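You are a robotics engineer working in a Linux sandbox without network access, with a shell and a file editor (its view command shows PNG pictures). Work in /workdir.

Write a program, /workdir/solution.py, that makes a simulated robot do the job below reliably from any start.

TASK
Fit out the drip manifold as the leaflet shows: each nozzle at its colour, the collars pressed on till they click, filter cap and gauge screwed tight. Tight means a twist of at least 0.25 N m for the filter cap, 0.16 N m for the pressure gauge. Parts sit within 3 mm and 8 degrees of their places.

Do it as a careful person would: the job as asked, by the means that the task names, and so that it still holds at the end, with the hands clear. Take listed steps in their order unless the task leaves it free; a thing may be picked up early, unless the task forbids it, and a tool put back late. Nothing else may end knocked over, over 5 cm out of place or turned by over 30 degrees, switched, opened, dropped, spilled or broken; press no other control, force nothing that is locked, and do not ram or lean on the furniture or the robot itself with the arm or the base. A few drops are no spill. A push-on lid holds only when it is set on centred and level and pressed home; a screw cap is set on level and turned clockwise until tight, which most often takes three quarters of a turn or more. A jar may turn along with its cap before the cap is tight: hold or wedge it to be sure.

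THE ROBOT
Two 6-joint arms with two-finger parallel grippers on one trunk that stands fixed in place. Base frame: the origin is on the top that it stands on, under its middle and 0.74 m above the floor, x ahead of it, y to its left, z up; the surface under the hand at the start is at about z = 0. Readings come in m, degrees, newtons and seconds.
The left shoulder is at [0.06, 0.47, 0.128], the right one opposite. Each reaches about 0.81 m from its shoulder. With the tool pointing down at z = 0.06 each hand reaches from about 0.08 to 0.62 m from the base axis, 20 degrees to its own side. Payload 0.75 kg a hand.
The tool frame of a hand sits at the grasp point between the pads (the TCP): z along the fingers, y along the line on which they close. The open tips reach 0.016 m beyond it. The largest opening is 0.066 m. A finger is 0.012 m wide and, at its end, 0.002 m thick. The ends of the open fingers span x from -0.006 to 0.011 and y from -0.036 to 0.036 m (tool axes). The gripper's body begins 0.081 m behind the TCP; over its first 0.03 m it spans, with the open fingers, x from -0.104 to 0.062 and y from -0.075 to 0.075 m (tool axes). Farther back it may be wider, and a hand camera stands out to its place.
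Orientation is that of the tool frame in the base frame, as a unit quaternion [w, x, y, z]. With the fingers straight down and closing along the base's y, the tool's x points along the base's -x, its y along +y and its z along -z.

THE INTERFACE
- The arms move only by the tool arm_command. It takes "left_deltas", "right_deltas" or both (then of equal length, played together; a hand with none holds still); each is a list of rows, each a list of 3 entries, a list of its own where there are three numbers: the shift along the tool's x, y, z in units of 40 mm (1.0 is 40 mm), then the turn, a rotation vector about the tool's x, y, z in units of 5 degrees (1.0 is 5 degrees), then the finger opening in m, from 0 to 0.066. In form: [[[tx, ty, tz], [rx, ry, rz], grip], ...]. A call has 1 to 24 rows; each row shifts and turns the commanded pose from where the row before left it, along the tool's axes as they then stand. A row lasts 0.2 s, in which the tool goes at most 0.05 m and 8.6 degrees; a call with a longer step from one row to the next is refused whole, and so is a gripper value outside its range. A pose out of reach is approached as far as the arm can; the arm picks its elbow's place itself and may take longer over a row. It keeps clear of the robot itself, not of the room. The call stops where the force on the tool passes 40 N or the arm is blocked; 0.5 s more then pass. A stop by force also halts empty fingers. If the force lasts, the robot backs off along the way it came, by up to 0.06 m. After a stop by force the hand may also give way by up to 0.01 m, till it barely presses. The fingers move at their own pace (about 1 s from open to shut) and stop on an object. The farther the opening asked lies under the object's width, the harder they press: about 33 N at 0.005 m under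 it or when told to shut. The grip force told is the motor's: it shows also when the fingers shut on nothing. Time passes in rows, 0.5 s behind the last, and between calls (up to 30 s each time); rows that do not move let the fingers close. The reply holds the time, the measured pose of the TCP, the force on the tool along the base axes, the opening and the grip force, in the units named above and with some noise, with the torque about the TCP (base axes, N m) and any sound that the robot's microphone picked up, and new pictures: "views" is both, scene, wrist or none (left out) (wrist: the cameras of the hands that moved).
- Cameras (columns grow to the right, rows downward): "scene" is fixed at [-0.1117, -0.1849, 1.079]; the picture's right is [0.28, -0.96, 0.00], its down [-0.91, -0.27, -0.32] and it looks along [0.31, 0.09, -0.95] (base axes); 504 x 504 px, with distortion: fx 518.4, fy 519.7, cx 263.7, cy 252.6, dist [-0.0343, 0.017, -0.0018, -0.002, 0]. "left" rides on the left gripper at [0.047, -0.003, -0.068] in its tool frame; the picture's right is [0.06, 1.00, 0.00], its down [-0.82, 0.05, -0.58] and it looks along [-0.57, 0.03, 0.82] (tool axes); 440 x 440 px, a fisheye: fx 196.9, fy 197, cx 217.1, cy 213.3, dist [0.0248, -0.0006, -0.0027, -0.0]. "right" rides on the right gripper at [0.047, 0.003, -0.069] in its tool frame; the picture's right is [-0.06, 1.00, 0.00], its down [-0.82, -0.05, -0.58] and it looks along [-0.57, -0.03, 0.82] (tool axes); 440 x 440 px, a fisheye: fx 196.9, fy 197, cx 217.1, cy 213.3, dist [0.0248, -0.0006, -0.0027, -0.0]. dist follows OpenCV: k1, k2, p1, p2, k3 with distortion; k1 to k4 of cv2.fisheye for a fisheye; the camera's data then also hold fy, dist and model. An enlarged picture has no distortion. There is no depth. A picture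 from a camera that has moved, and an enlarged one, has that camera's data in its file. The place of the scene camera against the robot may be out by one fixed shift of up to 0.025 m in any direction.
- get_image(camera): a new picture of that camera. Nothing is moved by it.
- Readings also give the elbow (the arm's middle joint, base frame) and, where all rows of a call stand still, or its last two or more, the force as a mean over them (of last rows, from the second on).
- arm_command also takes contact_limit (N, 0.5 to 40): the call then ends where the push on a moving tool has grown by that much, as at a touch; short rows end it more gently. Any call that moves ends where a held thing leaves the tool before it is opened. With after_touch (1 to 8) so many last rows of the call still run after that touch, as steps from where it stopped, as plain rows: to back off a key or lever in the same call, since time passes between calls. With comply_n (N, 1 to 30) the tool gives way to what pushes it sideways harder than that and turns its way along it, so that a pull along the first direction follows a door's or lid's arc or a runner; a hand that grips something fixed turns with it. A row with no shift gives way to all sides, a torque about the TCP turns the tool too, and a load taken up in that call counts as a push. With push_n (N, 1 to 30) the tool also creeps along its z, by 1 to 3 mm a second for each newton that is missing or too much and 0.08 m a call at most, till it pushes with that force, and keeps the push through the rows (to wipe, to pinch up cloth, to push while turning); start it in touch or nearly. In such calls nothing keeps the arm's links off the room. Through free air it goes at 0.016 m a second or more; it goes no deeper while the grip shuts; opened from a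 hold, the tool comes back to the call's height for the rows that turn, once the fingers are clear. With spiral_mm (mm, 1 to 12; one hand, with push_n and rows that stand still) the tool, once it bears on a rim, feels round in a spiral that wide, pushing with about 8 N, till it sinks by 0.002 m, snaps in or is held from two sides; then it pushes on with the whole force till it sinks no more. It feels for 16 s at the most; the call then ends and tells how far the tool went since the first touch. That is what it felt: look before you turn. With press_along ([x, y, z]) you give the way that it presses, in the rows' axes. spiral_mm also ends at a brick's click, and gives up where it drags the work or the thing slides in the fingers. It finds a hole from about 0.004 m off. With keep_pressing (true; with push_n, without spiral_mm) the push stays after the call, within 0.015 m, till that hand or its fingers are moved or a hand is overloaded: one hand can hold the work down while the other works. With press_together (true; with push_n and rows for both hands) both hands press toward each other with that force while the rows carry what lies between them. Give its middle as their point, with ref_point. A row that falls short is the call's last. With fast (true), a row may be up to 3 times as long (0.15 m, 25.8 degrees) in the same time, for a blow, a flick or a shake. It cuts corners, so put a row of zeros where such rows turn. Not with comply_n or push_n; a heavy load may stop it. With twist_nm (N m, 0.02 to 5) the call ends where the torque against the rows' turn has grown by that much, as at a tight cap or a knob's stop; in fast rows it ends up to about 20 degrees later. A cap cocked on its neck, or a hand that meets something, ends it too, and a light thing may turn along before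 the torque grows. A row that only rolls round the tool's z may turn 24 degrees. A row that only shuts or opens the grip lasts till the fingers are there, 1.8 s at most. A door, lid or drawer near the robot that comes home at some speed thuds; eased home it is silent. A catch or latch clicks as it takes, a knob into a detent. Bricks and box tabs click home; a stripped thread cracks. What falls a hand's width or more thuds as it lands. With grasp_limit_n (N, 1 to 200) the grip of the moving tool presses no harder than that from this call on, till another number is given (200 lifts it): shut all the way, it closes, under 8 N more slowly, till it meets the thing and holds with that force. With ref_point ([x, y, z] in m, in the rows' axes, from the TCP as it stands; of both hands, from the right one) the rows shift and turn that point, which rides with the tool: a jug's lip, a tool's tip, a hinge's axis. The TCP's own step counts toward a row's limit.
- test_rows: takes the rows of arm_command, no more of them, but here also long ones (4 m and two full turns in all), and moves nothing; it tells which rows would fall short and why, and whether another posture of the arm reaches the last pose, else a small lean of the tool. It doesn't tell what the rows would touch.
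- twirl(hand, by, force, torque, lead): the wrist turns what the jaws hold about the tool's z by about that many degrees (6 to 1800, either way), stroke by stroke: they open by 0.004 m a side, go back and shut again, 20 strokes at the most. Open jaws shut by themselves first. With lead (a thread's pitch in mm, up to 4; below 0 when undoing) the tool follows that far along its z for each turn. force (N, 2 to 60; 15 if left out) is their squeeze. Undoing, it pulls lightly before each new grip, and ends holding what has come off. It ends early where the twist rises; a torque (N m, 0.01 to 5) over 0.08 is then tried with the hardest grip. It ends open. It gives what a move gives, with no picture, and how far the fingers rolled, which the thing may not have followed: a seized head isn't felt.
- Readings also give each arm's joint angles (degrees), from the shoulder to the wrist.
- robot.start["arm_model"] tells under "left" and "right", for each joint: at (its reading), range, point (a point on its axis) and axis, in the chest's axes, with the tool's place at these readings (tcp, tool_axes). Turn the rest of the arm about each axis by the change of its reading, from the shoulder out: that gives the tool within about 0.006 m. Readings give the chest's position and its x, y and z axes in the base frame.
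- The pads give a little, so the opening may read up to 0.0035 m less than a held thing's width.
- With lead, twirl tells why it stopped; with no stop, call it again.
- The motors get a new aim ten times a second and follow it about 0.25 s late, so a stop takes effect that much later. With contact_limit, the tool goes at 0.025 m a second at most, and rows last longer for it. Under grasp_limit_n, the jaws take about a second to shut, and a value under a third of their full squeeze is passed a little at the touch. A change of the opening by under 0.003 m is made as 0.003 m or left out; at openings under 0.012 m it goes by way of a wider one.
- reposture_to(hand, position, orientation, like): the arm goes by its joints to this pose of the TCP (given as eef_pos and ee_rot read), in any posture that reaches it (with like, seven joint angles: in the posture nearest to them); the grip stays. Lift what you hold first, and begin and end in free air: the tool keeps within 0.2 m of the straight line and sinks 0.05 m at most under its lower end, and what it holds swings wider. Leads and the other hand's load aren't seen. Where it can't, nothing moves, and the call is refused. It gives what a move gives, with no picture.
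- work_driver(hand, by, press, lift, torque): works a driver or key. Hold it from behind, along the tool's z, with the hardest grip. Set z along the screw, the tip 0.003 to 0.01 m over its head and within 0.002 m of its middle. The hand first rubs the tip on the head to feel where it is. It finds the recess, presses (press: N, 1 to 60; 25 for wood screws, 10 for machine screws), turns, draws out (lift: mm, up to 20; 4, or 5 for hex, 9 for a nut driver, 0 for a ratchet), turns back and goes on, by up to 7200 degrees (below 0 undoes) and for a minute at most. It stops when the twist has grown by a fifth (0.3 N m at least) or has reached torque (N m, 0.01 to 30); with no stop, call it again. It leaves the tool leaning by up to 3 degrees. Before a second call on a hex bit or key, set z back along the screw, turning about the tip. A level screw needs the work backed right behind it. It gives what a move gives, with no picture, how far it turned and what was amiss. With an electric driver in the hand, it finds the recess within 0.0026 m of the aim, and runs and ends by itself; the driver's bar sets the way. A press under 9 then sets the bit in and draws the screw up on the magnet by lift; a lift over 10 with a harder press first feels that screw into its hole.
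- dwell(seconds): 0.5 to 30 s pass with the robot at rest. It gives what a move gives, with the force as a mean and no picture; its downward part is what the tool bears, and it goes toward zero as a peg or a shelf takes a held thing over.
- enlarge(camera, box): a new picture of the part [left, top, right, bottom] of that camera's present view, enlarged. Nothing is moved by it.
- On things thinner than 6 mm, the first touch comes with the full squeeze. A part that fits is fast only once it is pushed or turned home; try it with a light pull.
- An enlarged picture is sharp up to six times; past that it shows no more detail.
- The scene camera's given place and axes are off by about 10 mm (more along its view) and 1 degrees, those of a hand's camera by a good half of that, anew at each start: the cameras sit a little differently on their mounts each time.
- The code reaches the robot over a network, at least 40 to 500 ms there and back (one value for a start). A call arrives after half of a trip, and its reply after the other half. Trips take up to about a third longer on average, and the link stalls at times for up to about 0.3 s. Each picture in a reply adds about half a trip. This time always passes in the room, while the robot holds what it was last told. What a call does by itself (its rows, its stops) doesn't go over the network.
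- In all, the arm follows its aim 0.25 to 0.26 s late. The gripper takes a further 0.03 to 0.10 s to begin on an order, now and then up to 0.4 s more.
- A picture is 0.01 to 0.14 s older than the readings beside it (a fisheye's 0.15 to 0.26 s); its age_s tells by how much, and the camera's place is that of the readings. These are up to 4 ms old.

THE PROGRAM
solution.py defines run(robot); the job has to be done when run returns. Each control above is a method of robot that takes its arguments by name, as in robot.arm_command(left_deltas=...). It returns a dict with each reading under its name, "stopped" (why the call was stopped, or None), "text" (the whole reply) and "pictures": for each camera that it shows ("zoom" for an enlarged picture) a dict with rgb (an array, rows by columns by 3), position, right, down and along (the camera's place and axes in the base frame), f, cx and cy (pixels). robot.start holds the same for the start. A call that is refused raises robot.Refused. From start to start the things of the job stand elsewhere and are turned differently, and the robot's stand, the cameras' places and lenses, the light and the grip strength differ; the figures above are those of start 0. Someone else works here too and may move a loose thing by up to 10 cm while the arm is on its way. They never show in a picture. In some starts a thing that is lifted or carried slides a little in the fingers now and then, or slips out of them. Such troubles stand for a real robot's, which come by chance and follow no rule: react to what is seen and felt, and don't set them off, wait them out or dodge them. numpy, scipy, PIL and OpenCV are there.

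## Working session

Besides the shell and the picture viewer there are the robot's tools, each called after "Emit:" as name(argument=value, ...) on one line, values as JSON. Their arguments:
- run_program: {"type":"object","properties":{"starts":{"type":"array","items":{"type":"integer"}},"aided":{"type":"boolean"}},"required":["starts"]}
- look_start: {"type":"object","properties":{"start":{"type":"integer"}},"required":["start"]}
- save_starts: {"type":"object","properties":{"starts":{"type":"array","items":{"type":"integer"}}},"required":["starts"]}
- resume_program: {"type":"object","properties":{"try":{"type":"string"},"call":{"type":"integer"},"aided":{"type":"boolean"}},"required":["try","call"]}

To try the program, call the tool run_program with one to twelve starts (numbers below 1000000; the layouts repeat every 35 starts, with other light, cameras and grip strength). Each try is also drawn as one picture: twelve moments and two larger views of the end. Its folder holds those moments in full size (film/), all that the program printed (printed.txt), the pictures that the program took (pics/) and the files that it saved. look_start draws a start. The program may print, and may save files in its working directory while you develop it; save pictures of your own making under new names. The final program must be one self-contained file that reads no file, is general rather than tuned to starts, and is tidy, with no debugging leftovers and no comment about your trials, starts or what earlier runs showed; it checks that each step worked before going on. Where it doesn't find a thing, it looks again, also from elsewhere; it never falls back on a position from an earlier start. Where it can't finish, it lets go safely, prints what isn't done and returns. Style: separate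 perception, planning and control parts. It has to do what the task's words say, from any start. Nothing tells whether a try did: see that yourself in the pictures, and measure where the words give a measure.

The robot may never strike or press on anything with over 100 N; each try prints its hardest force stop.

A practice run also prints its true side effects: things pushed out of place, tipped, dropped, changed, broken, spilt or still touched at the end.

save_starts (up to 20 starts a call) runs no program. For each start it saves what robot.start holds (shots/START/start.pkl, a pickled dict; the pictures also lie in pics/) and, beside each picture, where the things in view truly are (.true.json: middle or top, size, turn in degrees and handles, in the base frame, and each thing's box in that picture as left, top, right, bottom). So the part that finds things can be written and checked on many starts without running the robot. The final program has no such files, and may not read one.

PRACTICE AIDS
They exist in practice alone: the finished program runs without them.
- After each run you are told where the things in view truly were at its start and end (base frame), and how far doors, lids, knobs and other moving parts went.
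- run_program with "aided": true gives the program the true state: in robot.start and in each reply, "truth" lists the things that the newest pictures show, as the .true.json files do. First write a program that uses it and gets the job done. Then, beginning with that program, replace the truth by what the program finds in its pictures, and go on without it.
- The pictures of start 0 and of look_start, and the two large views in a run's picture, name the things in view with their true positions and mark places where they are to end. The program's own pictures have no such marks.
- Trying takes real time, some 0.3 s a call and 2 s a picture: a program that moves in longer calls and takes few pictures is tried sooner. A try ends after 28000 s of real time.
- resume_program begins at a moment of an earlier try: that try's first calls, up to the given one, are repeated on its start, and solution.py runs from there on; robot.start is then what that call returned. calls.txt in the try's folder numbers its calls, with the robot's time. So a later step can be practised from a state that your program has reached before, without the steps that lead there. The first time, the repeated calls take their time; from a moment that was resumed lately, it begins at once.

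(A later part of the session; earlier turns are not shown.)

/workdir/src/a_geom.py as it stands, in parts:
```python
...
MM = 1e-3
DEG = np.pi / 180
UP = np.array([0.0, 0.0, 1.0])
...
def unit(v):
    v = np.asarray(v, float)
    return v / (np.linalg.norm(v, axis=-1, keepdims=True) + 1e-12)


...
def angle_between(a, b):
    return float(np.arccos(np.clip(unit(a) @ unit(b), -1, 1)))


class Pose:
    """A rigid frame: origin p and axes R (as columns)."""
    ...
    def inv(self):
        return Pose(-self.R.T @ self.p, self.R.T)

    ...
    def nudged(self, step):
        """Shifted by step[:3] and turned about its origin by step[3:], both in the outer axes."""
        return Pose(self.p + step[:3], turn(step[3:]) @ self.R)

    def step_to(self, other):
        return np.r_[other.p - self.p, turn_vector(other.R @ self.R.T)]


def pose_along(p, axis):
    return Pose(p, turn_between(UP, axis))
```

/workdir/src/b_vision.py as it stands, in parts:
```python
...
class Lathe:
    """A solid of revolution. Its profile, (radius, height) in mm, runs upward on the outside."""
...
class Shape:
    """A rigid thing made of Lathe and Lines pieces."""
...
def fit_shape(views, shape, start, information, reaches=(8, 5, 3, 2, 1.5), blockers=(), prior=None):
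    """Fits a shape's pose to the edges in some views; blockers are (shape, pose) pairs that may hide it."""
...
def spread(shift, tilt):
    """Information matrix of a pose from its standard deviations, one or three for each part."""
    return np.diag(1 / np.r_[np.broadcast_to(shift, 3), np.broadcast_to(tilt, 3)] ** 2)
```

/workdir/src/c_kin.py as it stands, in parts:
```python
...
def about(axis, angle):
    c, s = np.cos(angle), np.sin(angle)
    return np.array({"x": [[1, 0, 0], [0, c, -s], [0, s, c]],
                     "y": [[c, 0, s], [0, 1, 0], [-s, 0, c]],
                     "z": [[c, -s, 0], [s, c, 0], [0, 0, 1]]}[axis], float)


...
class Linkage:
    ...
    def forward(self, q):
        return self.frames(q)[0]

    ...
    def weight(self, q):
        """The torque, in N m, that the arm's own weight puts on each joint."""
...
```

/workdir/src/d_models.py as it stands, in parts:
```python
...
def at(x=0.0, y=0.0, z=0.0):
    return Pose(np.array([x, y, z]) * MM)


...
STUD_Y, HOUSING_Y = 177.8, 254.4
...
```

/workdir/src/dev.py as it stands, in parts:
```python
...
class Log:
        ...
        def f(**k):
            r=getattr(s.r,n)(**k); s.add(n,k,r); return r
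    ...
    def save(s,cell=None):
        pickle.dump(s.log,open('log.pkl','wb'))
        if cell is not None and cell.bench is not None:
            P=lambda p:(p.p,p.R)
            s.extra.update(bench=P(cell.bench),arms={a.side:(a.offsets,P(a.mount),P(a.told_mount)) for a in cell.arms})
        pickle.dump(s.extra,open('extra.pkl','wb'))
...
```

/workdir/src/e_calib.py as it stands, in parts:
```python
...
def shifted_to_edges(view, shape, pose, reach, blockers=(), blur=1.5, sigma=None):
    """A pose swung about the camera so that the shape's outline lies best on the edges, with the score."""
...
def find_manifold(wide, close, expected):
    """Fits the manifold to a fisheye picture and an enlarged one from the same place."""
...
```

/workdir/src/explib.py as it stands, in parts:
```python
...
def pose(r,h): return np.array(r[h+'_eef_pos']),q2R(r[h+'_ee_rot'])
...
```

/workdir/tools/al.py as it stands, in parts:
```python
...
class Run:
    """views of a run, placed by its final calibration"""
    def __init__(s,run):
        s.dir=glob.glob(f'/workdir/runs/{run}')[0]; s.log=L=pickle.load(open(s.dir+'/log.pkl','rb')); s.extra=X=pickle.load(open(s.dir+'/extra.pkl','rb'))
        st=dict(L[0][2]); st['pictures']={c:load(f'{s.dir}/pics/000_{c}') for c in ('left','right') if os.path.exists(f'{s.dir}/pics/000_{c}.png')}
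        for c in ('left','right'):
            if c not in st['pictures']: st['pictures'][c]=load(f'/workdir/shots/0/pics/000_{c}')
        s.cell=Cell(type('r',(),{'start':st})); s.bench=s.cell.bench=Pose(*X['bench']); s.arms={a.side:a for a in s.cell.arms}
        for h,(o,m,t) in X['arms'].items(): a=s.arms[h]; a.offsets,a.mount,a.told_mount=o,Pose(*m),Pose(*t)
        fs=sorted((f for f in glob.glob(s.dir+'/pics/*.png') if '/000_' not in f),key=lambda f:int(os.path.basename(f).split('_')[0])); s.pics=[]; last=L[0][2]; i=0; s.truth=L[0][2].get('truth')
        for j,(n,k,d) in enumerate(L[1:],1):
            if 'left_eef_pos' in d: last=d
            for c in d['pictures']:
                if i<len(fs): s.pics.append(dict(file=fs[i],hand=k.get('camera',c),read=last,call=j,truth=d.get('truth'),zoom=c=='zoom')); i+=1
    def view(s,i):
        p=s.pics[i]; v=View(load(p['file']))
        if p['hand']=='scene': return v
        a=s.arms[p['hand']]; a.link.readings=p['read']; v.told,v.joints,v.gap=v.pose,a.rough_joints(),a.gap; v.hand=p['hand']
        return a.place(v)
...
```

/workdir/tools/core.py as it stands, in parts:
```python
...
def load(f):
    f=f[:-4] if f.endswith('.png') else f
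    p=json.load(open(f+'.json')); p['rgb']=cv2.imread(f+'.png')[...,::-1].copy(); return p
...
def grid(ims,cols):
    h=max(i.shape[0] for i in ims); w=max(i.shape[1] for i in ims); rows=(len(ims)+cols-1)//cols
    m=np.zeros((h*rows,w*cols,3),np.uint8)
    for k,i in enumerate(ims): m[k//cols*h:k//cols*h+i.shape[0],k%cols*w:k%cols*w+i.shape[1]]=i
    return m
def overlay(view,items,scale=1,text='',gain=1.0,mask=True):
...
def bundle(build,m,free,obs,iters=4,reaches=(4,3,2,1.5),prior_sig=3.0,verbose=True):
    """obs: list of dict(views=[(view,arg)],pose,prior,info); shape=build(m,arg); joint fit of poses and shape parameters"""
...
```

View /workdir/v/a.png

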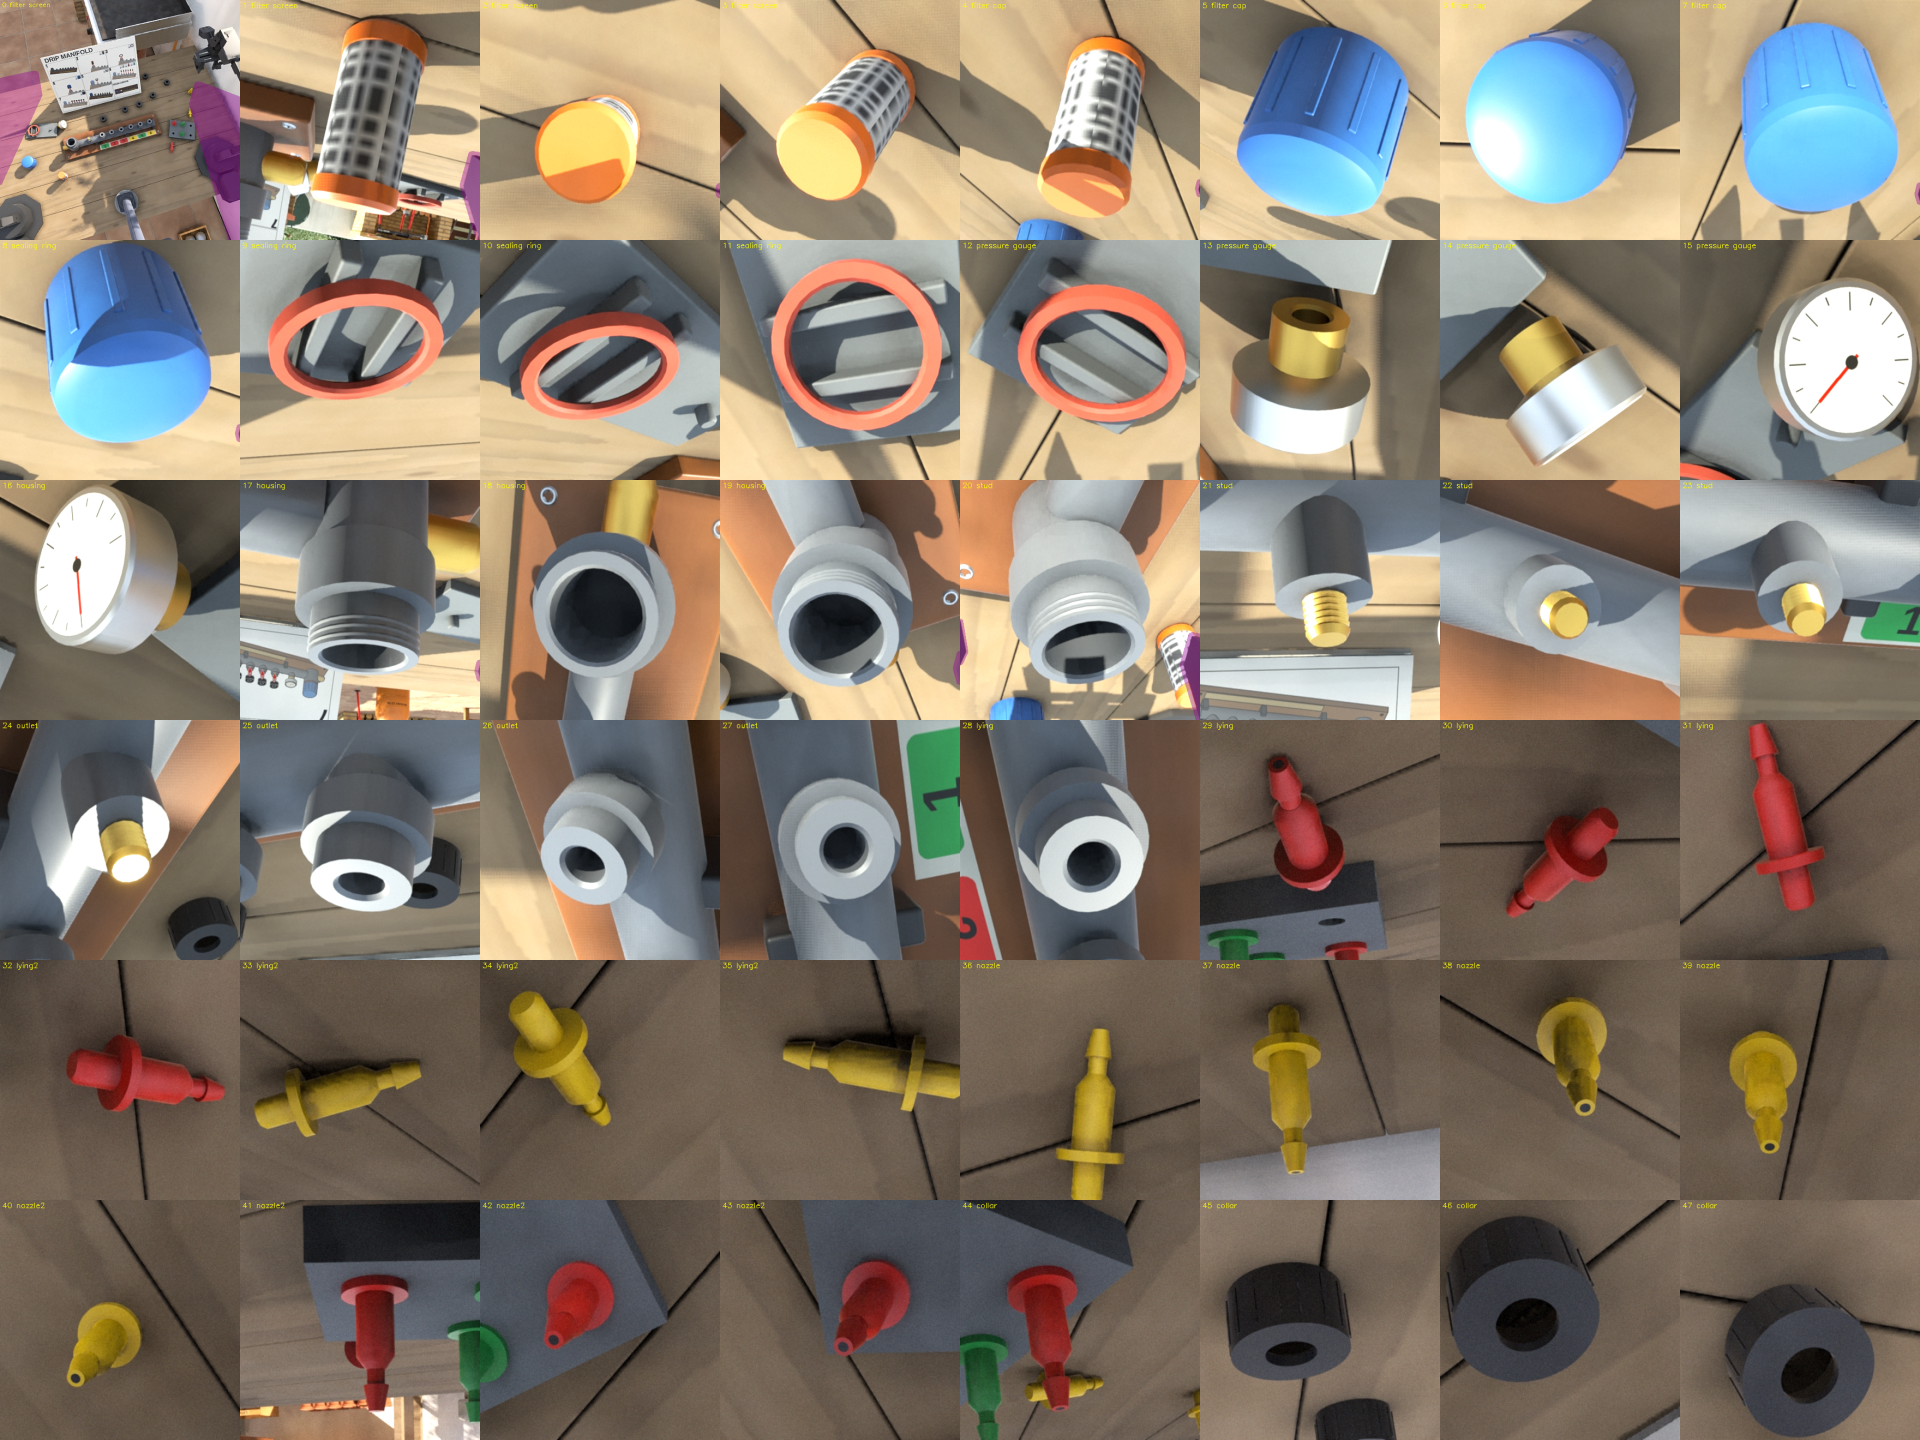

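```bash
cd /workdir/tools; sed -i "s|; s.pics=\[\]; last|; fs=fs[len(fs)-sum(len(d['pictures']) for n,k,d in L[1:]):]; s.pics=[]; last|" al.py; cat > p1.py <<'E'
from al import *
R=Run('012_start1'); S=R.extra['shots']; V=[R.view(i) for i in range(len(S))]
G=lambda m:type('g',(),m)
def nozzle(m,a=0):
    g=G(m); return Shape(Lathe([(0,0),(g.r0,0),(g.r1,g.z1),(g.r1,g.z2),(g.r2,g.z2),(g.r2,g.z3),(g.r3,g.z3),(g.r3,g.z4),(g.r4,g.z5),(g.r4,g.z6),(g.r5,g.z6),(g.r6,g.z7),(0,g.z7)],rims=[1,4,5,10,11],walls=[2,4,6,7,8,10],around=40))
def collar(m,a=0):
    g=G(m); return Shape(Lathe([(g.r1,0),(g.r0,0),(g.r0,g.z),(g.r2,g.z),(g.r2,g.z1),(g.r1,g.z1),(g.r1,0)],rims=[1,2,3,4],walls=[1]))
def screen(m,a=0):
    g=G(m); return Shape(Lathe([(0,0),(g.r0,0),(g.r0,g.z0),(g.r1,g.z0),(g.r1,g.z1),(g.r0,g.z1),(g.r0,g.z2),(g.r2,g.z3),(0,g.z3)],rims=[1,2,5,6,7],walls=[1,3,5]))
def ring(m,a=0):
    g=G(m); return Shape(Lathe([(g.r0,0),(g.r1,0),(g.r1,g.z),(g.r0,g.z),(g.r0,0)],rims=[0,1,2,3],walls=[1],around=64))
def cap(m,a=0):
    g=G(m); return Shape(Lathe([(0,0),(g.r0,0),(g.r0,g.z0),(g.r1,g.z1),(g.r1*.6,g.z2-(g.z2-g.z1)*.36),(0,g.z2)],rims=[1,3],walls=[1,2],around=64))
def gauge(m,a=0):
    g=G(m); return Shape(Lathe([(0,9),(g.r0,9),(g.r0,0),(g.r1,0),(g.r1,g.z0),(g.r2,g.z0),(g.r2,g.z1),(g.r3,g.z2),(0,g.z2)],rims=[2,3,4,5,6,7],walls=[3,5],around=56))
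def housing(m,a=0):
    g=G(m); return Shape(Lathe([(g.r0,14),(g.r0,g.z0),(g.r1,g.z0),(g.r1,g.z1),(g.r2,g.z1),(g.r2,g.z2),(g.r3,g.z2),(g.r4,g.z3),(g.r4,30),(0,30)],rims=[2,3,4,5,6,7],walls=[0,2,4],around=64))
def stud(m,a=0):
    g=G(m); return Shape(Lathe([(g.r0,48),(g.r0,g.z0),(g.r1,g.z0),(g.r1,g.z1),(g.r2,g.z2),(0,g.z2)],rims=[1,2,4],walls=[0,2,3]))
def outlet(m,a=0):
    g=G(m); return Shape(Lathe([(11,48),(11,g.z0),(g.r1,g.z0),(g.r1,g.z1),(g.r2,g.z1),(g.r2,g.z2),(g.r3,g.z2),(g.r4,g.z3),(g.r4,50),(0,50)],rims=[2,3,4,5,6,7],walls=[2,4]))
def tp(t,h):
    Rm=about('z',t['yaw']*DEG); return Pose(np.array(t['centre'])-[0,0,h/2*MM],Rm)
T=R.log[0][2].get('truth') or pickle.load(open('../runs/011_start1/log.pkl','rb'))[0][2]['truth']
def first(name,build,m,h,tilt=0,fixed=None):
    idx=[i for i,s in enumerate(S) if s[0]==name]; X=S[idx[0]][1]; best=None; sh=build(m)
    for yaw in (np.arange(0,360,20) if tilt else [0]):
        ax=about('z',yaw*DEG)@about('y',tilt*DEG)@UP; P=fixed or pose_along(X-ax*h/2*MM,ax)
        sc=sum(shifted_to_edges(V[i],sh,P,25,blur=3)[1] for i in idx)
        if best is None or sc>best[0]: best=sc,P
    info=spread(.01,10*DEG if tilt else .3*DEG)
    per=[shifted_to_edges(V[i],sh,best[1],25,blur=3)[0] for i in idx]
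    F=fit_shape([V[i] for i in idx],sh,Pose(np.mean([p.p for p in per],0),best[1].R),info,(16,12,8,6,4,3))
    print(name,'world',(F.pose([0,0,h/2*MM])-X)*1e3,round(angle_between(F.pose.axis,UP)/DEG,1),round(F.support,2))
    return [dict(views=[(V[i],0)],pose=V[i].pose.inv@F.pose,prior=V[i].pose.inv@F.pose,info=spread(.0007,.5*DEG),i=i) for i in idx]
B=R.bench; ims=[]
for build,m,sets,fix in [
 (nozzle,dict(r0=3.7,r1=4.5,z1=1,z2=13,r2=10.5,z3=16,r3=5.5,z4=35,r4=3,z5=38,z6=44,r5=4,r6=2.6,z7=52),[('lying',52,102),('lying2',52,102),('nozzle',52)],['z7']),
 (collar,dict(r0=14.5,z=16,r2=6,z1=13,r1=11.5),[('collar',16)],['r1']),
 (screen,dict(r0=15.5,z0=7,r1=14.7,z1=55,z2=61,r2=14.5,z3=62),[('filter screen',62)],[]),
 (ring,dict(r0=22,r1=27,z=5),[('sealing ring',5)],[]),
 (cap,dict(r0=26.3,z0=40,r1=24.5,z1=44,z2=48),[('filter cap',48)],['z2']),
 (gauge,dict(r0=5.3,r1=10,z0=18,r2=21,z1=33,r3=19.5,z2=34),[('pressure gauge',34,62)],[]),
 (housing,dict(r0=23.6,z0=52.2,r1=26.7,z1=73.2,r2=20.9,z2=89.8,r3=17,r4=15.9,z3=88.5),[('housing',140,0,B@at(y=HOUSING_Y))],[]),
 (stud,dict(r0=11,z0=63.8,r1=4.9,z1=75,r2=4,z2=76),[('stud',132,0,B@at(y=STUD_Y))],[]),
 (outlet,dict(z0=53.5,r1=14.4,z1=62.5,r2=11.1,z2=71.4,r3=5.7,r4=4.85,z3=70.5),[('outlet',124,0,B@at(y=115))],[])]:
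    obs=[o for s in sets for o in first(s[0],build,m,*s[1:])]
    if len(sets[0])==4:
        for o in obs: o['prior']=V[o['i']].pose.inv@sets[0][3]
    m=bundle(build,m,[k for k in m if k not in fix],obs,reaches=(10,8,8,6,5,4,3,3,2,2),prior_sig=1.5)
    for o in obs[:2]: ims.append(cv2.resize(overlay(V[o['i']],[(build(m),o['pose'])],1.5,f"{o['sup']:.2f}",1.2),(330,330),interpolation=cv2.INTER_AREA))
save('../v/a.png',grid(ims,6))
E
python p1.py
```

```text
lying world [-2.811 -1.955  0.637] 101.0 0.16
lying2 world [-0.411 -2.24   0.53 ] 101.5 0.13
nozzle world [ 1.082 -0.537  0.17 ] 0.0 0.13
r0=3.78(0.08) r1=4.77(0.08) z1=1.00(1.50) z2=12.89(0.10) r2=10.49(0.06) z3=15.99(0.11) r3=5.68(0.05) z4=35.02(1.08) r4=3.28(0.11) z5=38.02(1.08) z6=43.92(0.08) r5=3.98(0.06) r6=2.58(0.05)
collar world [-2.001  0.833 -0.937] 0.0 0.14
r0=14.55(0.06) z=15.71(0.15) r2=5.93(0.06) z1=12.99(0.22)
filter screen world [-5.223  1.044 -1.772] 0.1 0.3
r0=15.34(0.05) z0=5.97(0.57) r1=14.67(0.05) z1=54.23(0.24) z2=60.14(0.24) r2=14.57(0.09) z3=62.18(0.25)
sealing ring world [-3.657 -1.513 -0.477] 0.0 0.13
r0=22.30(0.07) r1=26.42(0.08) z=4.87(0.06)
filter cap world [-4.69  -1.211 -0.526] 0.1 0.23
r0=26.71(0.07) z0=39.51(0.51) r1=25.72(0.07) z1=43.45(0.13)
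pressure gauge world [-4.138 -2.288 -1.053] 62.1 0.14
r0=5.96(0.09) r1=10.15(0.07) z0=17.48(0.11) r2=20.92(0.08) z1=32.55(0.15) r3=19.70(0.10) z2=33.59(0.14)
housing world [0.084 1.111 0.355] 0.1 0.61
r0=23.79(0.11) z0=52.82(0.49) r1=26.70(0.09) z1=73.52(0.44) r2=20.79(0.08) z2=90.33(0.40) r3=16.95(0.06) r4=15.72(0.06) z3=89.12(0.40)
stud world [0.638 0.994 0.49 ] 0.0 0.23
r0=10.93(0.05) z0=64.22(0.48) r1=4.90(0.03) z1=74.86(0.57) r2=3.93(0.04) z2=76.15(0.46)
outlet world [0.425 0.415 1.073] 0.0 0.3
z0=54.35(0.49) r1=14.42(0.06) z1=63.36(0.47) r2=10.95(0.04) z2=72.19(0.44) r3=6.11(0.03) r4=5.08(0.02) z3=71.18(0.45)
```

View /workdir/v/a.png

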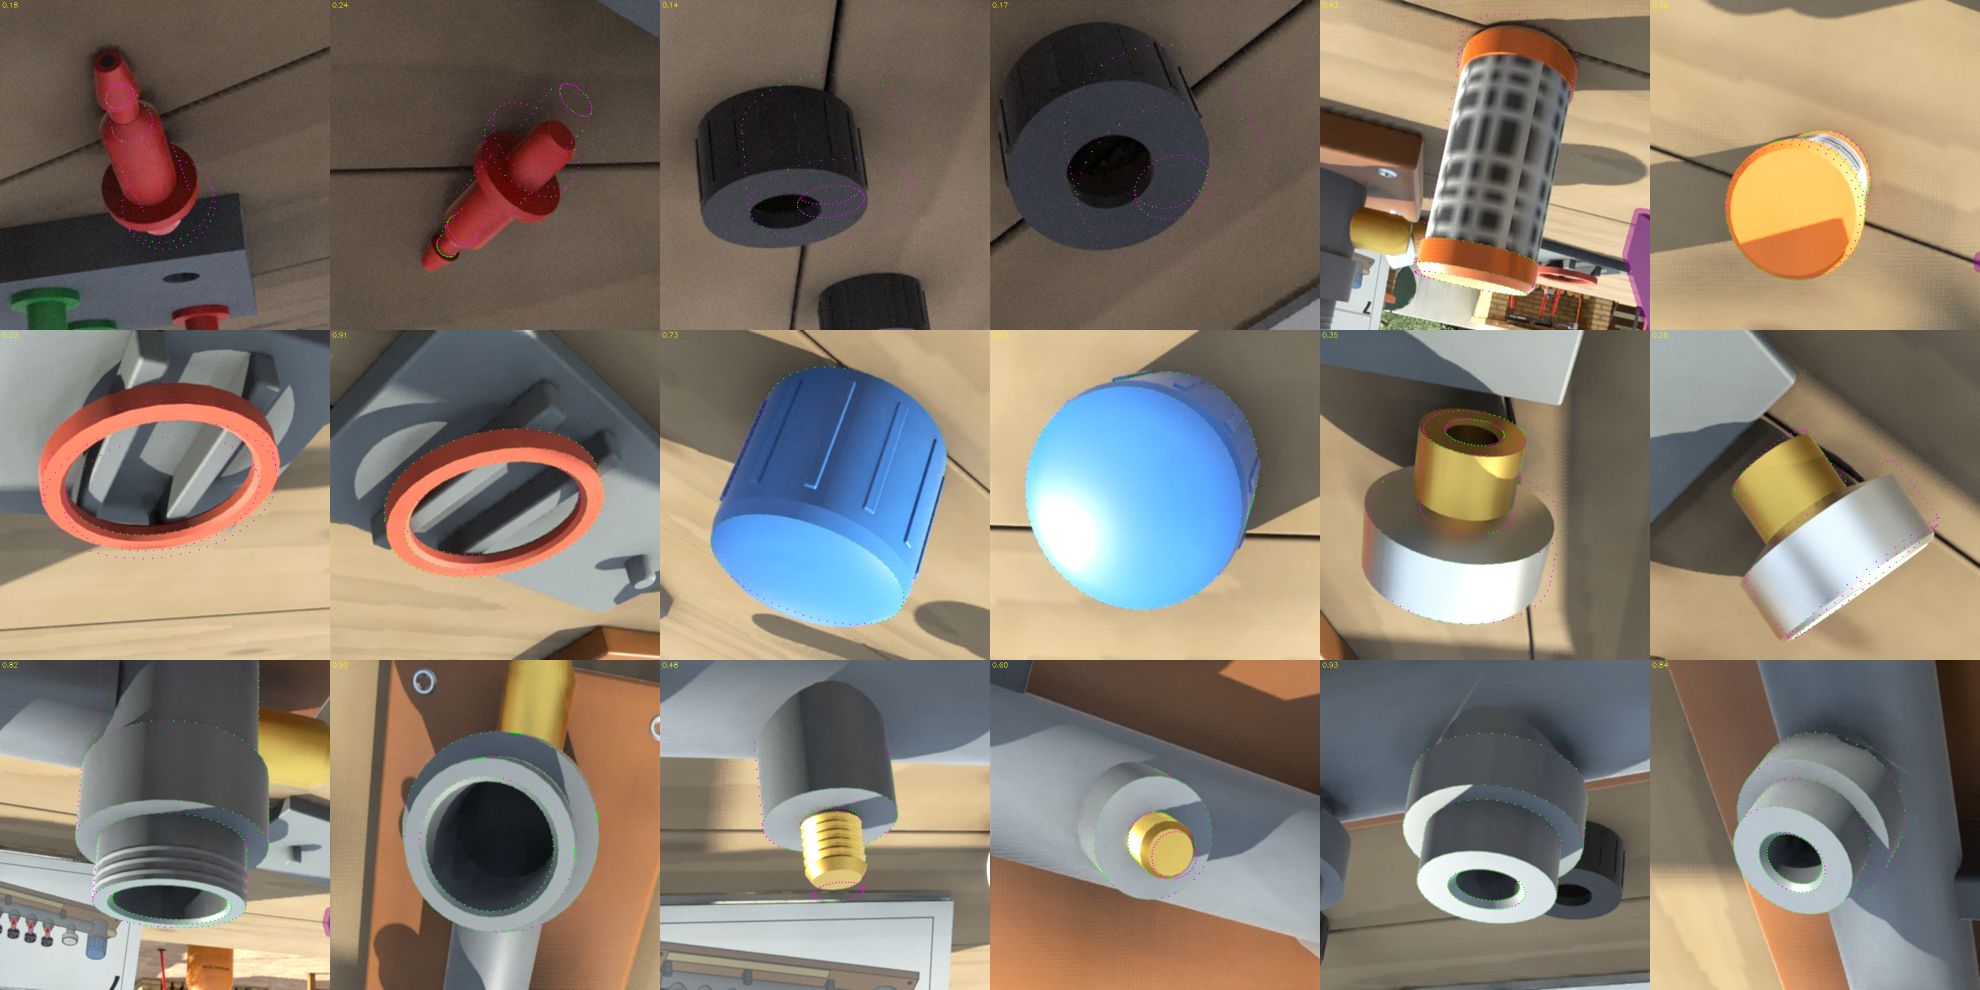

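```bash
cd /workdir/tools; python - <<'E'
s=open('p1.py').read()
a=s.index("    per=[shifted"); b=s.index("B=R.bench")
s=s[:a]+'''    out=[]
    for i in idx:
        v=V[i]; ray=unit(X-v.pose.p); fits=[]
        for yw in ((-8,0,8) if tilt else (0,)):
          for d in (-.006,0,.006):
            P=shifted_to_edges(v,sh,best[1].nudged(np.r_[ray*d,0,0,yw*DEG]),90,blur=3)[0]
            fits.append(fit_shape([v],sh,P,spread(.005,4*DEG if tilt else 1*DEG),(12,8,6,4,3,2.5)))
        P=v.pose.inv@max(fits,key=lambda f:f.support).pose
        out.append(dict(views=[(v,0)],pose=P,prior=P,info=spread(.004,3*DEG if tilt else .7*DEG),i=i,name=name,h=h))
    return out
ALL=[]
'''+s[b:]
s=s.replace("V[i],sh,P,25,blur=3","V[i],sh,P,70,blur=3")
s=s.replace("""    if len(sets[0])==4:
        for o in obs: o['prior']=V[o['i']].pose.inv@sets[0][3]
""","")
s=s.replace("r3=5.5,z4=35","r3=5.6,z4=35").replace("r1=4.5,z1=1,","r1=4.7,z1=1,").replace("['z7'])","['z7','r2'])").replace("['r1']),","['r1','z']),").replace("[('filter screen',62)],[]","[('filter screen',62)],['z3']").replace("r0=22,r1=27","r0=22.3,r1=26.4").replace("[('sealing ring',5)],[]","[('sealing ring',5)],['r1']").replace("62)],[]","62)],['r2']").replace("HOUSING_Y))],[]","HOUSING_Y))],['r1','z1']").replace("z1=75,r2=4,z2=76","z1=73,r2=4,z2=74").replace("STUD_Y))],[]","STUD_Y))],['r0','z0']").replace("y=115))],[]","y=115))],['r2','z2']").replace("r0=26.3,z0=40,r1=24.5,z1=44,z2=48","r0=26.7,z0=39.5,r1=25.7,z1=43.4,z2=47.5").replace("['z2']),\n (gauge","['r0']),\n (gauge")
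s=s.replace("    for o in obs[:2]: ims","    ALL+=[(o['i'],o['name'],o['h'],o['pose'].p,o['pose'].R,o['sup']) for o in obs]; print('   ',np.round([o['sup'] for o in obs],2))\n    for o in obs[:2]: ims")
s+="pickle.dump(ALL,open('close.pkl','wb'))\n"
open('p1.py','w').write(s)
E
python p1.py
```

```text
r0=3.58(0.03) r1=4.86(0.03) z1=1.00(1.50) z2=12.99(0.03) z3=16.08(0.03) r3=6.07(0.02) z4=35.01(0.14) r4=2.89(0.03) z5=39.25(0.16) z6=43.93(0.03) r5=4.03(0.02) r6=2.44(0.02)
    [0.86 0.69 0.81 0.92 0.85 0.89 0.76 0.83 0.85 0.46 0.44 0.51]
r0=14.53(0.09) r2=6.29(0.04) z1=13.22(0.06)
    [0.76 0.52 0.78 0.61]
r0=15.40(0.06) z0=7.06(0.11) r1=14.70(0.05) z1=55.20(0.21) z2=60.90(0.16) r2=15.16(0.10)
    [0.52 0.7  0.61 0.48]
r0=22.30(0.02) z=4.90(0.05)
    [0.46 0.9  0.76 0.84]
z0=39.21(0.53) r1=25.68(0.05) z1=43.38(0.14) z2=47.50(1.50)
    [0.73 0.94 0.87 0.93]
r0=6.36(0.05) r1=11.04(0.03) z0=18.05(0.05) z1=33.11(0.08) r3=19.74(0.07) z2=34.29(0.09)
    [0.82 0.85 0.42 0.31]
r0=23.79(0.09) z0=52.47(0.10) r2=20.79(0.02) z2=90.02(0.05) r3=16.95(0.03) r4=15.72(0.02) z3=88.81(0.06)
    [0.82 0.93 0.9  0.84]
r1=4.94(0.02) z1=72.71(0.23) r2=3.99(0.02) z2=73.90(0.04)
    [0.8  0.87 0.86 0.94]
z0=53.32(0.07) r1=14.63(0.02) z1=62.45(0.04) r3=6.19(0.02) r4=5.15(0.01) z3=70.38(0.03)
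    [0.94 0.83 0.86 0.89]
```

View /workdir/v/a.png

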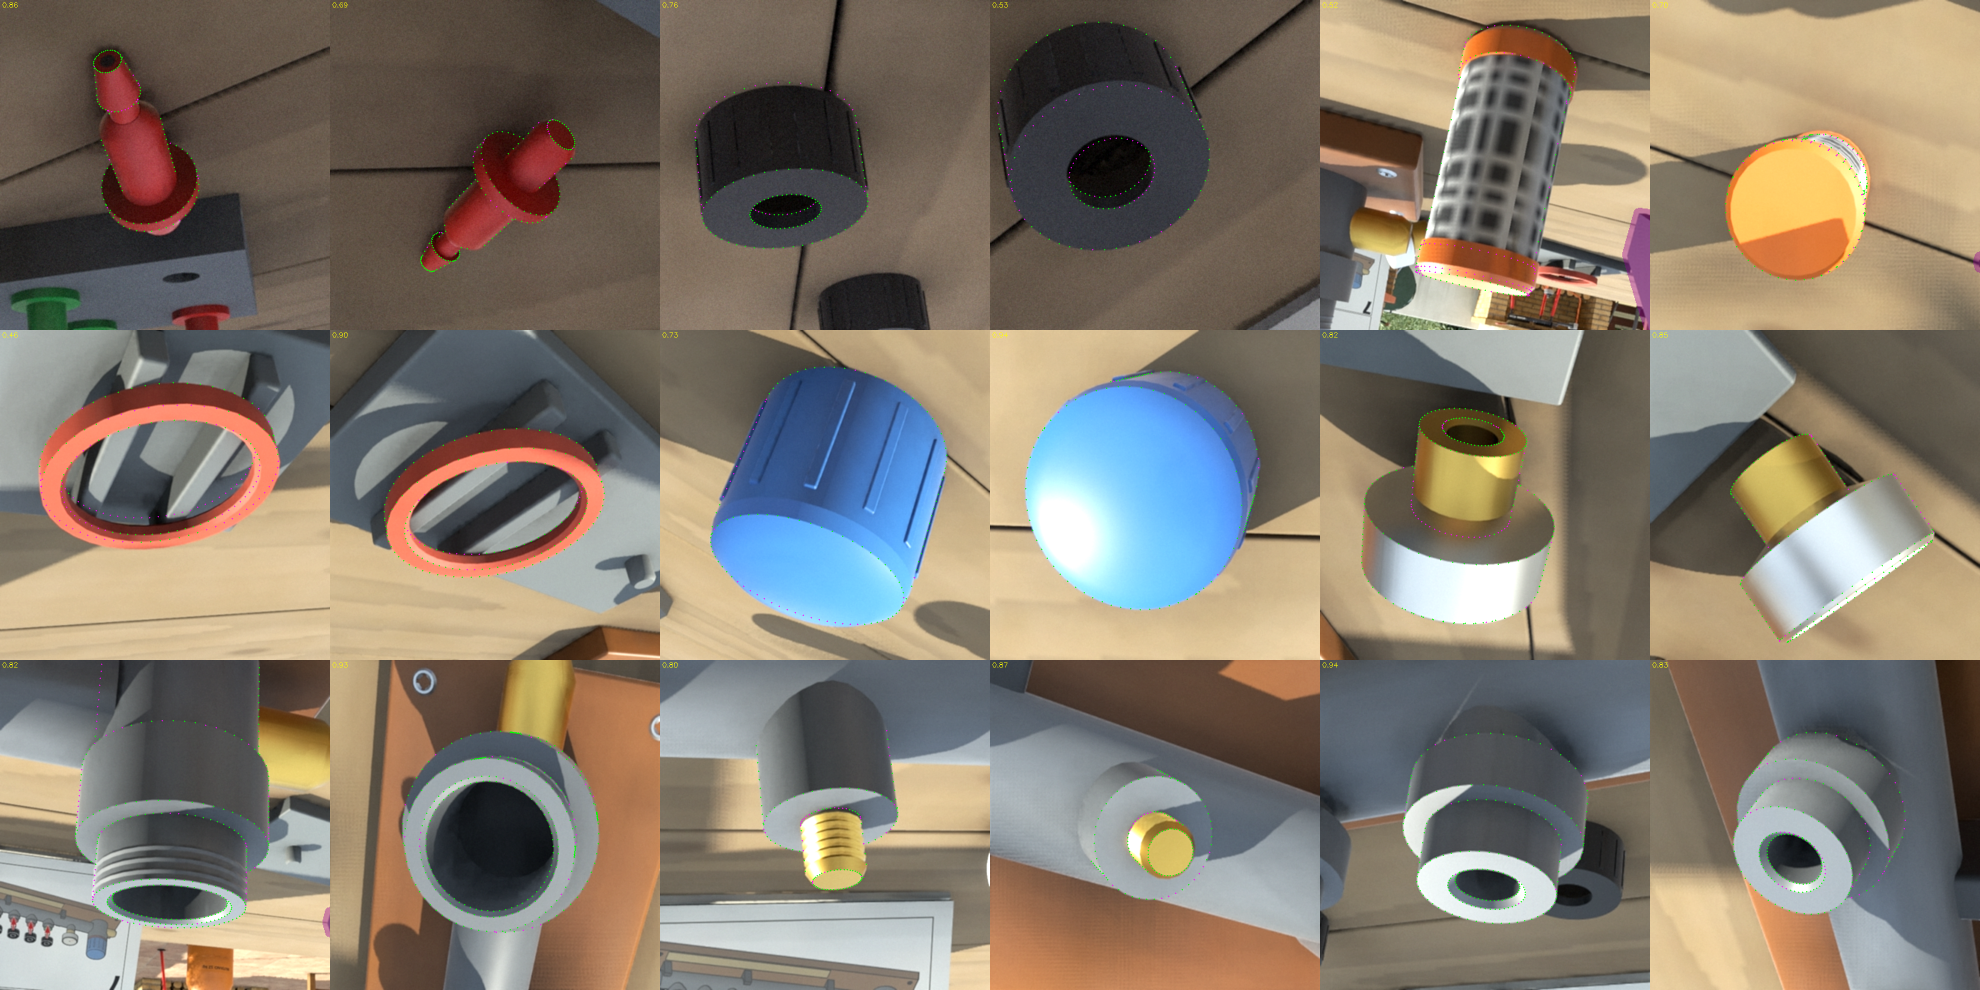

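```bash
cd /workdir/tools; cat > k1.py <<'E'
from al import *
R0=Run('011_start1'); R=Run('012_start1'); ALL=pickle.load(open('close.pkl','rb'))
if not os.path.exists('k1.pkl'):
    man=[]
    for i in range(37):
        if not R0.pics[i]['zoom'] and R0.pics[i+1]['zoom']:
            v,z=R0.view(i),R0.view(i+1); F=find_manifold(v,z,R0.bench)
            if F: P=v.pose.inv@F.pose; man.append((v.hand,v.joints,P.p,P.R))
    cl=[]
    for i,name,h,p,Rm,sup in ALL:
        v=R.view(i)
        if sup>.5: cl.append((v.hand,v.joints,name,Pose(p,Rm)([0,0,h/2*MM]),R.extra['shots'][i][1],Rm[:,2]))
    pickle.dump((man,cl),open('k1.pkl','wb'))
man,cl=pickle.load(open('k1.pkl','rb'))
for h in('left','right'):
    a=R.arms[h]; K=a.linkage; names=sorted({c[2] for c in cl if c[0]==h}); X0={c[2]:c[4] for c in cl}
    M=[m for m in man if m[0]==h]; C=[c for c in cl if c[0]==h]
    for c in C:
        cam=K.forward(c[1]+a.offsets)@a.mount; print(h,c[2][:8],(c[1]/DEG).round(),((cam(c[3])-c[4])*1e3).round(1))
    for label,terms in (('const',[]),('grav',['g']),('sign',['s']),('lin',['l']),('sincos',['e','c']),('g+lin',['g','l']),('g+sc',['g','e','c'])):
        def dq(x,q):
            g=K.weight(q); F={'g':g/np.array([1,5,5,.5,.5,.1]),'s':np.tanh(g/.05),'l':q,'e':np.sin(q),'c':np.cos(q)}
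            return x[:6]+sum(x[15+3*len(names)+6*j:][:6]*F[t] for j,t in enumerate(terms))
        def res(x):
            W=Pose([R.bench.p[0]+x[12],R.bench.p[1]+x[13],0],R.bench.R@about('z',x[14])); Mo=a.mount.nudged(x[6:12]); r=[]
            for _,q,p,Rm in M: r.append(K.forward(q+dq(x,q)).step_to(W@Pose(p,Rm).inv@Mo.inv)*[1e3,1e3,1e3,170,170,170])
            for _,q,n,p,_,_ in C:
                cam=K.forward(q+dq(x,q))@Mo; r.append((cam(p)-X0[n]-x[15+3*names.index(n):][:3])*1e3)
            return np.r_[np.concatenate(r),x[6:9]/.001,x[9:12]/.01,x[12:14]/.003,x[14]/.01,x[15:15+3*len(names)]/.003,x[15+3*len(names):]/.05]
        s=least_squares(res,np.r_[a.offsets,np.zeros(9+3*len(names)+6*len(terms))],loss='soft_l1',x_scale=.01); x=s.x; n=6*len(M)
        print('  ',label,round(s.cost,1),'rms',s.fun[:n].std().round(2),s.fun[n:n+3*len(C)].std().round(2),'dq',(x[:6]/DEG).round(1),'m',(x[6:12]*[1e3,1e3,1e3,57,57,57]).round(1),(x[15+3*len(names):]/DEG).round(1))
E
python k1.py
```

```text
left filter s [106.  -0. 143. -54.  68. 150.] [-0.9  2.4 -2.2]
left filter s [ 75.  -8. 126. -16.  69. -87.] [-5.8  1.2 -3.1]
left filter s [ 79. -27. 142. -19.  51. 128.] [-5.9  1.1 -3.3]
left sealing  [  -0.   32.   83.   28.   89. -159.] [-3.9 -2.  -0.2]
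left sealing  [ 18.   8. 108.   1.  54.  77.] [-6.3 -2.6  0.4]
left sealing  [ 31.  27.  82. -19.  86. 144.] [-5.1 -3.5 -0.4]
left filter c [   5.   17.  103.   12.   94. -142.] [-4.4 -2.  -0.1]
left filter c [  7. -12. 129.  13.  69.  -6.] [-5.  -1.5 -0.1]
left filter c [ 27.   5. 116.  -7.  79. 140.] [-5.2 -1.9 -0.5]
left filter c [ 47. -12. 137. -27.  62.  84.] [-5.5 -1.2 -0.8]
left pressure [  14.   22.   97.   39.   66. -103.] [-6.2 -4.  -2.1]
left pressure [  32.   26.   82.    3.   74. -118.] [-6.6 -3.1 -2.5]
left housing [ 79.   7. 114. -47.  68. 110.] [ 0.2  1.9 -0.1]
left housing [ 50.  20.  80.  -0.  95. -36.] [0.2 1.2 0.8]
left housing [ 55.   9.  96.  -6.  74. 118.] [-0.1  1.   0.4]
left housing [ 50.  32.  68.   1. 106. 154.] [0.2 0.7 0.6]
left stud [ 78.  24.  90. -42.  77.  97.] [ 2.2  1.8 -0.6]
left stud [ 56.  41.  46.   4. 111.  72.] [ 0.4  0.8 -0. ]
left stud [  45.   18.   85.   19.   76. -133.] [-0.3 -0.2  0.2]
left stud [ 63.   5. 110. -16.  42.   2.] [1.  0.7 0.1]
left outlet [ 73.  11. 106. -38.  40.  71.] [2.2 0.3 0.3]
left outlet [ 74.  34.  63. -24.  86. 150.] [ 1.2  1.7 -0.7]
left outlet [ 53.  30.  66.  16.  82. 128.] [ 0.1  0.6 -0.9]
left outlet [ 64.  23.  80.  -8.  67. -35.] [ 0.7 -0.4 -0.4]
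   const 20.5 rms 0.49 0.62 dq [ 0.4  0.   0.5 -0.1  0.1  2.2] m [ 0.  -0.  -0.5  0.1 -0.   0. ] []
   grav 19.0 rms 0.45 0.58 dq [ 0.4  0.6  0.2 -0.1  0.1  2.2] m [-0.  -0.1 -0.8  0.1 -0.   0. ] [ 0.  -0.3  0.1 -0.1 -0.  -0.8]
   sign 19.4 rms 0.47 0.59 dq [ 0.4  0.   0.5 -0.1  0.1  2.3] m [ 0.  -0.  -0.6  0.1 -0.   0. ] [-0.   0.   0.  -0.1  0.  -0.4]
   lin 18.3 rms 0.44 0.58 dq [ 0.2  0.1  1.  -0.1  0.3  2.1] m [-0.  -0.1 -0.4  0.1  0.   0. ] [ 0.2 -0.4 -0.3  0.1 -0.2 -0.1]
   sincos 15.5 rms 0.42 0.44 dq [ 1.4 -0.2  0.4 -0.3 -0.3  2. ] m [-0.  -0.  -0.4  0.   0.   0. ] [-0.8 -0.4  0.2  0.   0.3 -0.1 -0.8  0.3  0.3  0.3  0.2  0. ]
   g+lin 17.2 rms 0.42 0.55 dq [ 0.1  0.9  1.2 -0.1  0.8  2.2] m [ 0.1 -0.  -0.4  0.   0.   0. ] [ 0.  -0.6  0.1 -0.7 -0.2 -0.9  0.3  0.1 -0.5 -0.7 -0.5 -0.1]
   g+sc 13.7 rms 0.38 0.39 dq [ 1.5  1.   0.  -0.6 -0.3  1.9] m [ 0.2 -0.  -0.3 -0.   0.1  0. ] [-0.  -0.9  0.2 -1.2 -0.3 -1.  -0.8  0.4  0.3 -1.5  0.3 -0.  -1.1  0.1  0.5  0.7  0.7  0.2]
right lying [103.   7. 131. -33.  74. 159.] [-9.6 -1.1 -1.8]
right lying [  53.    5.  120.    4.   75. -134.] [-11.4  -0.6  -1.5]
right lying [ 58.  -1. 125.   3.  71. 101.] [-10.6  -0.5  -1.1]
right lying [ 49. -11. 134.   6.  64. -35.] [-10.8   0.1  -1.7]
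right lying2 [ 27.  22. 104. -17.  88. 158.] [-11.7  -2.3  -1.4]
right lying2 [ 16. -23. 145.  -7.  43.  72.] [-11.5  -2.3  -2.2]
right lying2 [-14. -11. 136.  21.  56. -97.] [-11.5  -1.7  -2. ]
right lying2 [  24.  -13.  137.  -21.   49. -128.] [-12.5  -1.9  -2.1]
right nozzle [ 27.  28.  95. -36.  87. 146.] [-11.9  -3.1  -2.5]
right nozzle [ -7.  14.  98.  11.  75. 119.] [-11.   -2.8  -2. ]
right collar [ 54.  50.  52. -30. 101. 143.] [-10.2   0.8   0.3]
right collar [ 45.  16. 104. -18.  45.  95.] [-11.7  -3.9   0.2]
right collar [  45.   34.   75.  -16.   77. -145.] [-9.1 -1.8  0.5]
right collar [ 41.  16. 100. -12.  49. -70.] [-10.7  -5.2   2.6]
   const 21.6 rms 0.37 0.76 dq [-0.7  0.7 -0.5  0.8  3.1 -5.5] m [ 0.1  0.1  0.6 -0.1 -0.1 -0. ] []
   grav 19.4 rms 0.37 0.68 dq [-0.7  1.3 -1.   0.8  3.  -5.5] m [ 0.1  0.3  0.1 -0.  -0.  -0.1] [-0.  -0.3  0.4 -0.4 -0.2 -0.7]
   sign 20.7 rms 0.35 0.75 dq [-0.7  0.8 -0.6  0.8  3.  -5.4] m [ 0.1  0.2  0.1 -0.1 -0.1 -0. ] [ 0.  -0.   0.  -0.1 -0.1 -0.3]
   lin 17.9 rms 0.4 0.63 dq [-0.4  1.5 -1.6  0.8  2.7 -5.5] m [ 0.   0.2 -0.3 -0.  -0.1 -0.1] [-0.6 -0.5  0.2  0.4  0.3 -0. ]
   sincos 16.3 rms 0.4 0.5 dq [-0.9  1.6 -0.8 -0.6  2.7 -5.3] m [-0.   0.3 -0.4 -0.  -0.1 -0.1] [-0.5 -0.6 -0.6  0.5  0.5 -0.1  0.5  0.  -0.1  1.4 -0.2 -0.2]
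   g+lin 17.4 rms 0.4 0.6 dq [-0.4  1.9 -2.2  0.8  3.  -5.5] m [ 0.   0.2 -0.3 -0.  -0.1 -0.1] [ 0.  -0.4  0.9 -0.1 -0.3 -0.3 -0.7 -0.   0.2  0.2  0.  -0. ]
   g+sc 16.2 rms 0.4 0.5 dq [-0.9  1.6 -1.  -0.6  2.7 -5.4] m [ 0.   0.3 -0.4 -0.  -0.1 -0.1] [-0.  -0.1  0.2 -0.4 -0.2 -0.  -0.5 -0.5 -0.6 -0.   0.4 -0.   0.5  0.1 -0.1  1.5  0.  -0.2]
```

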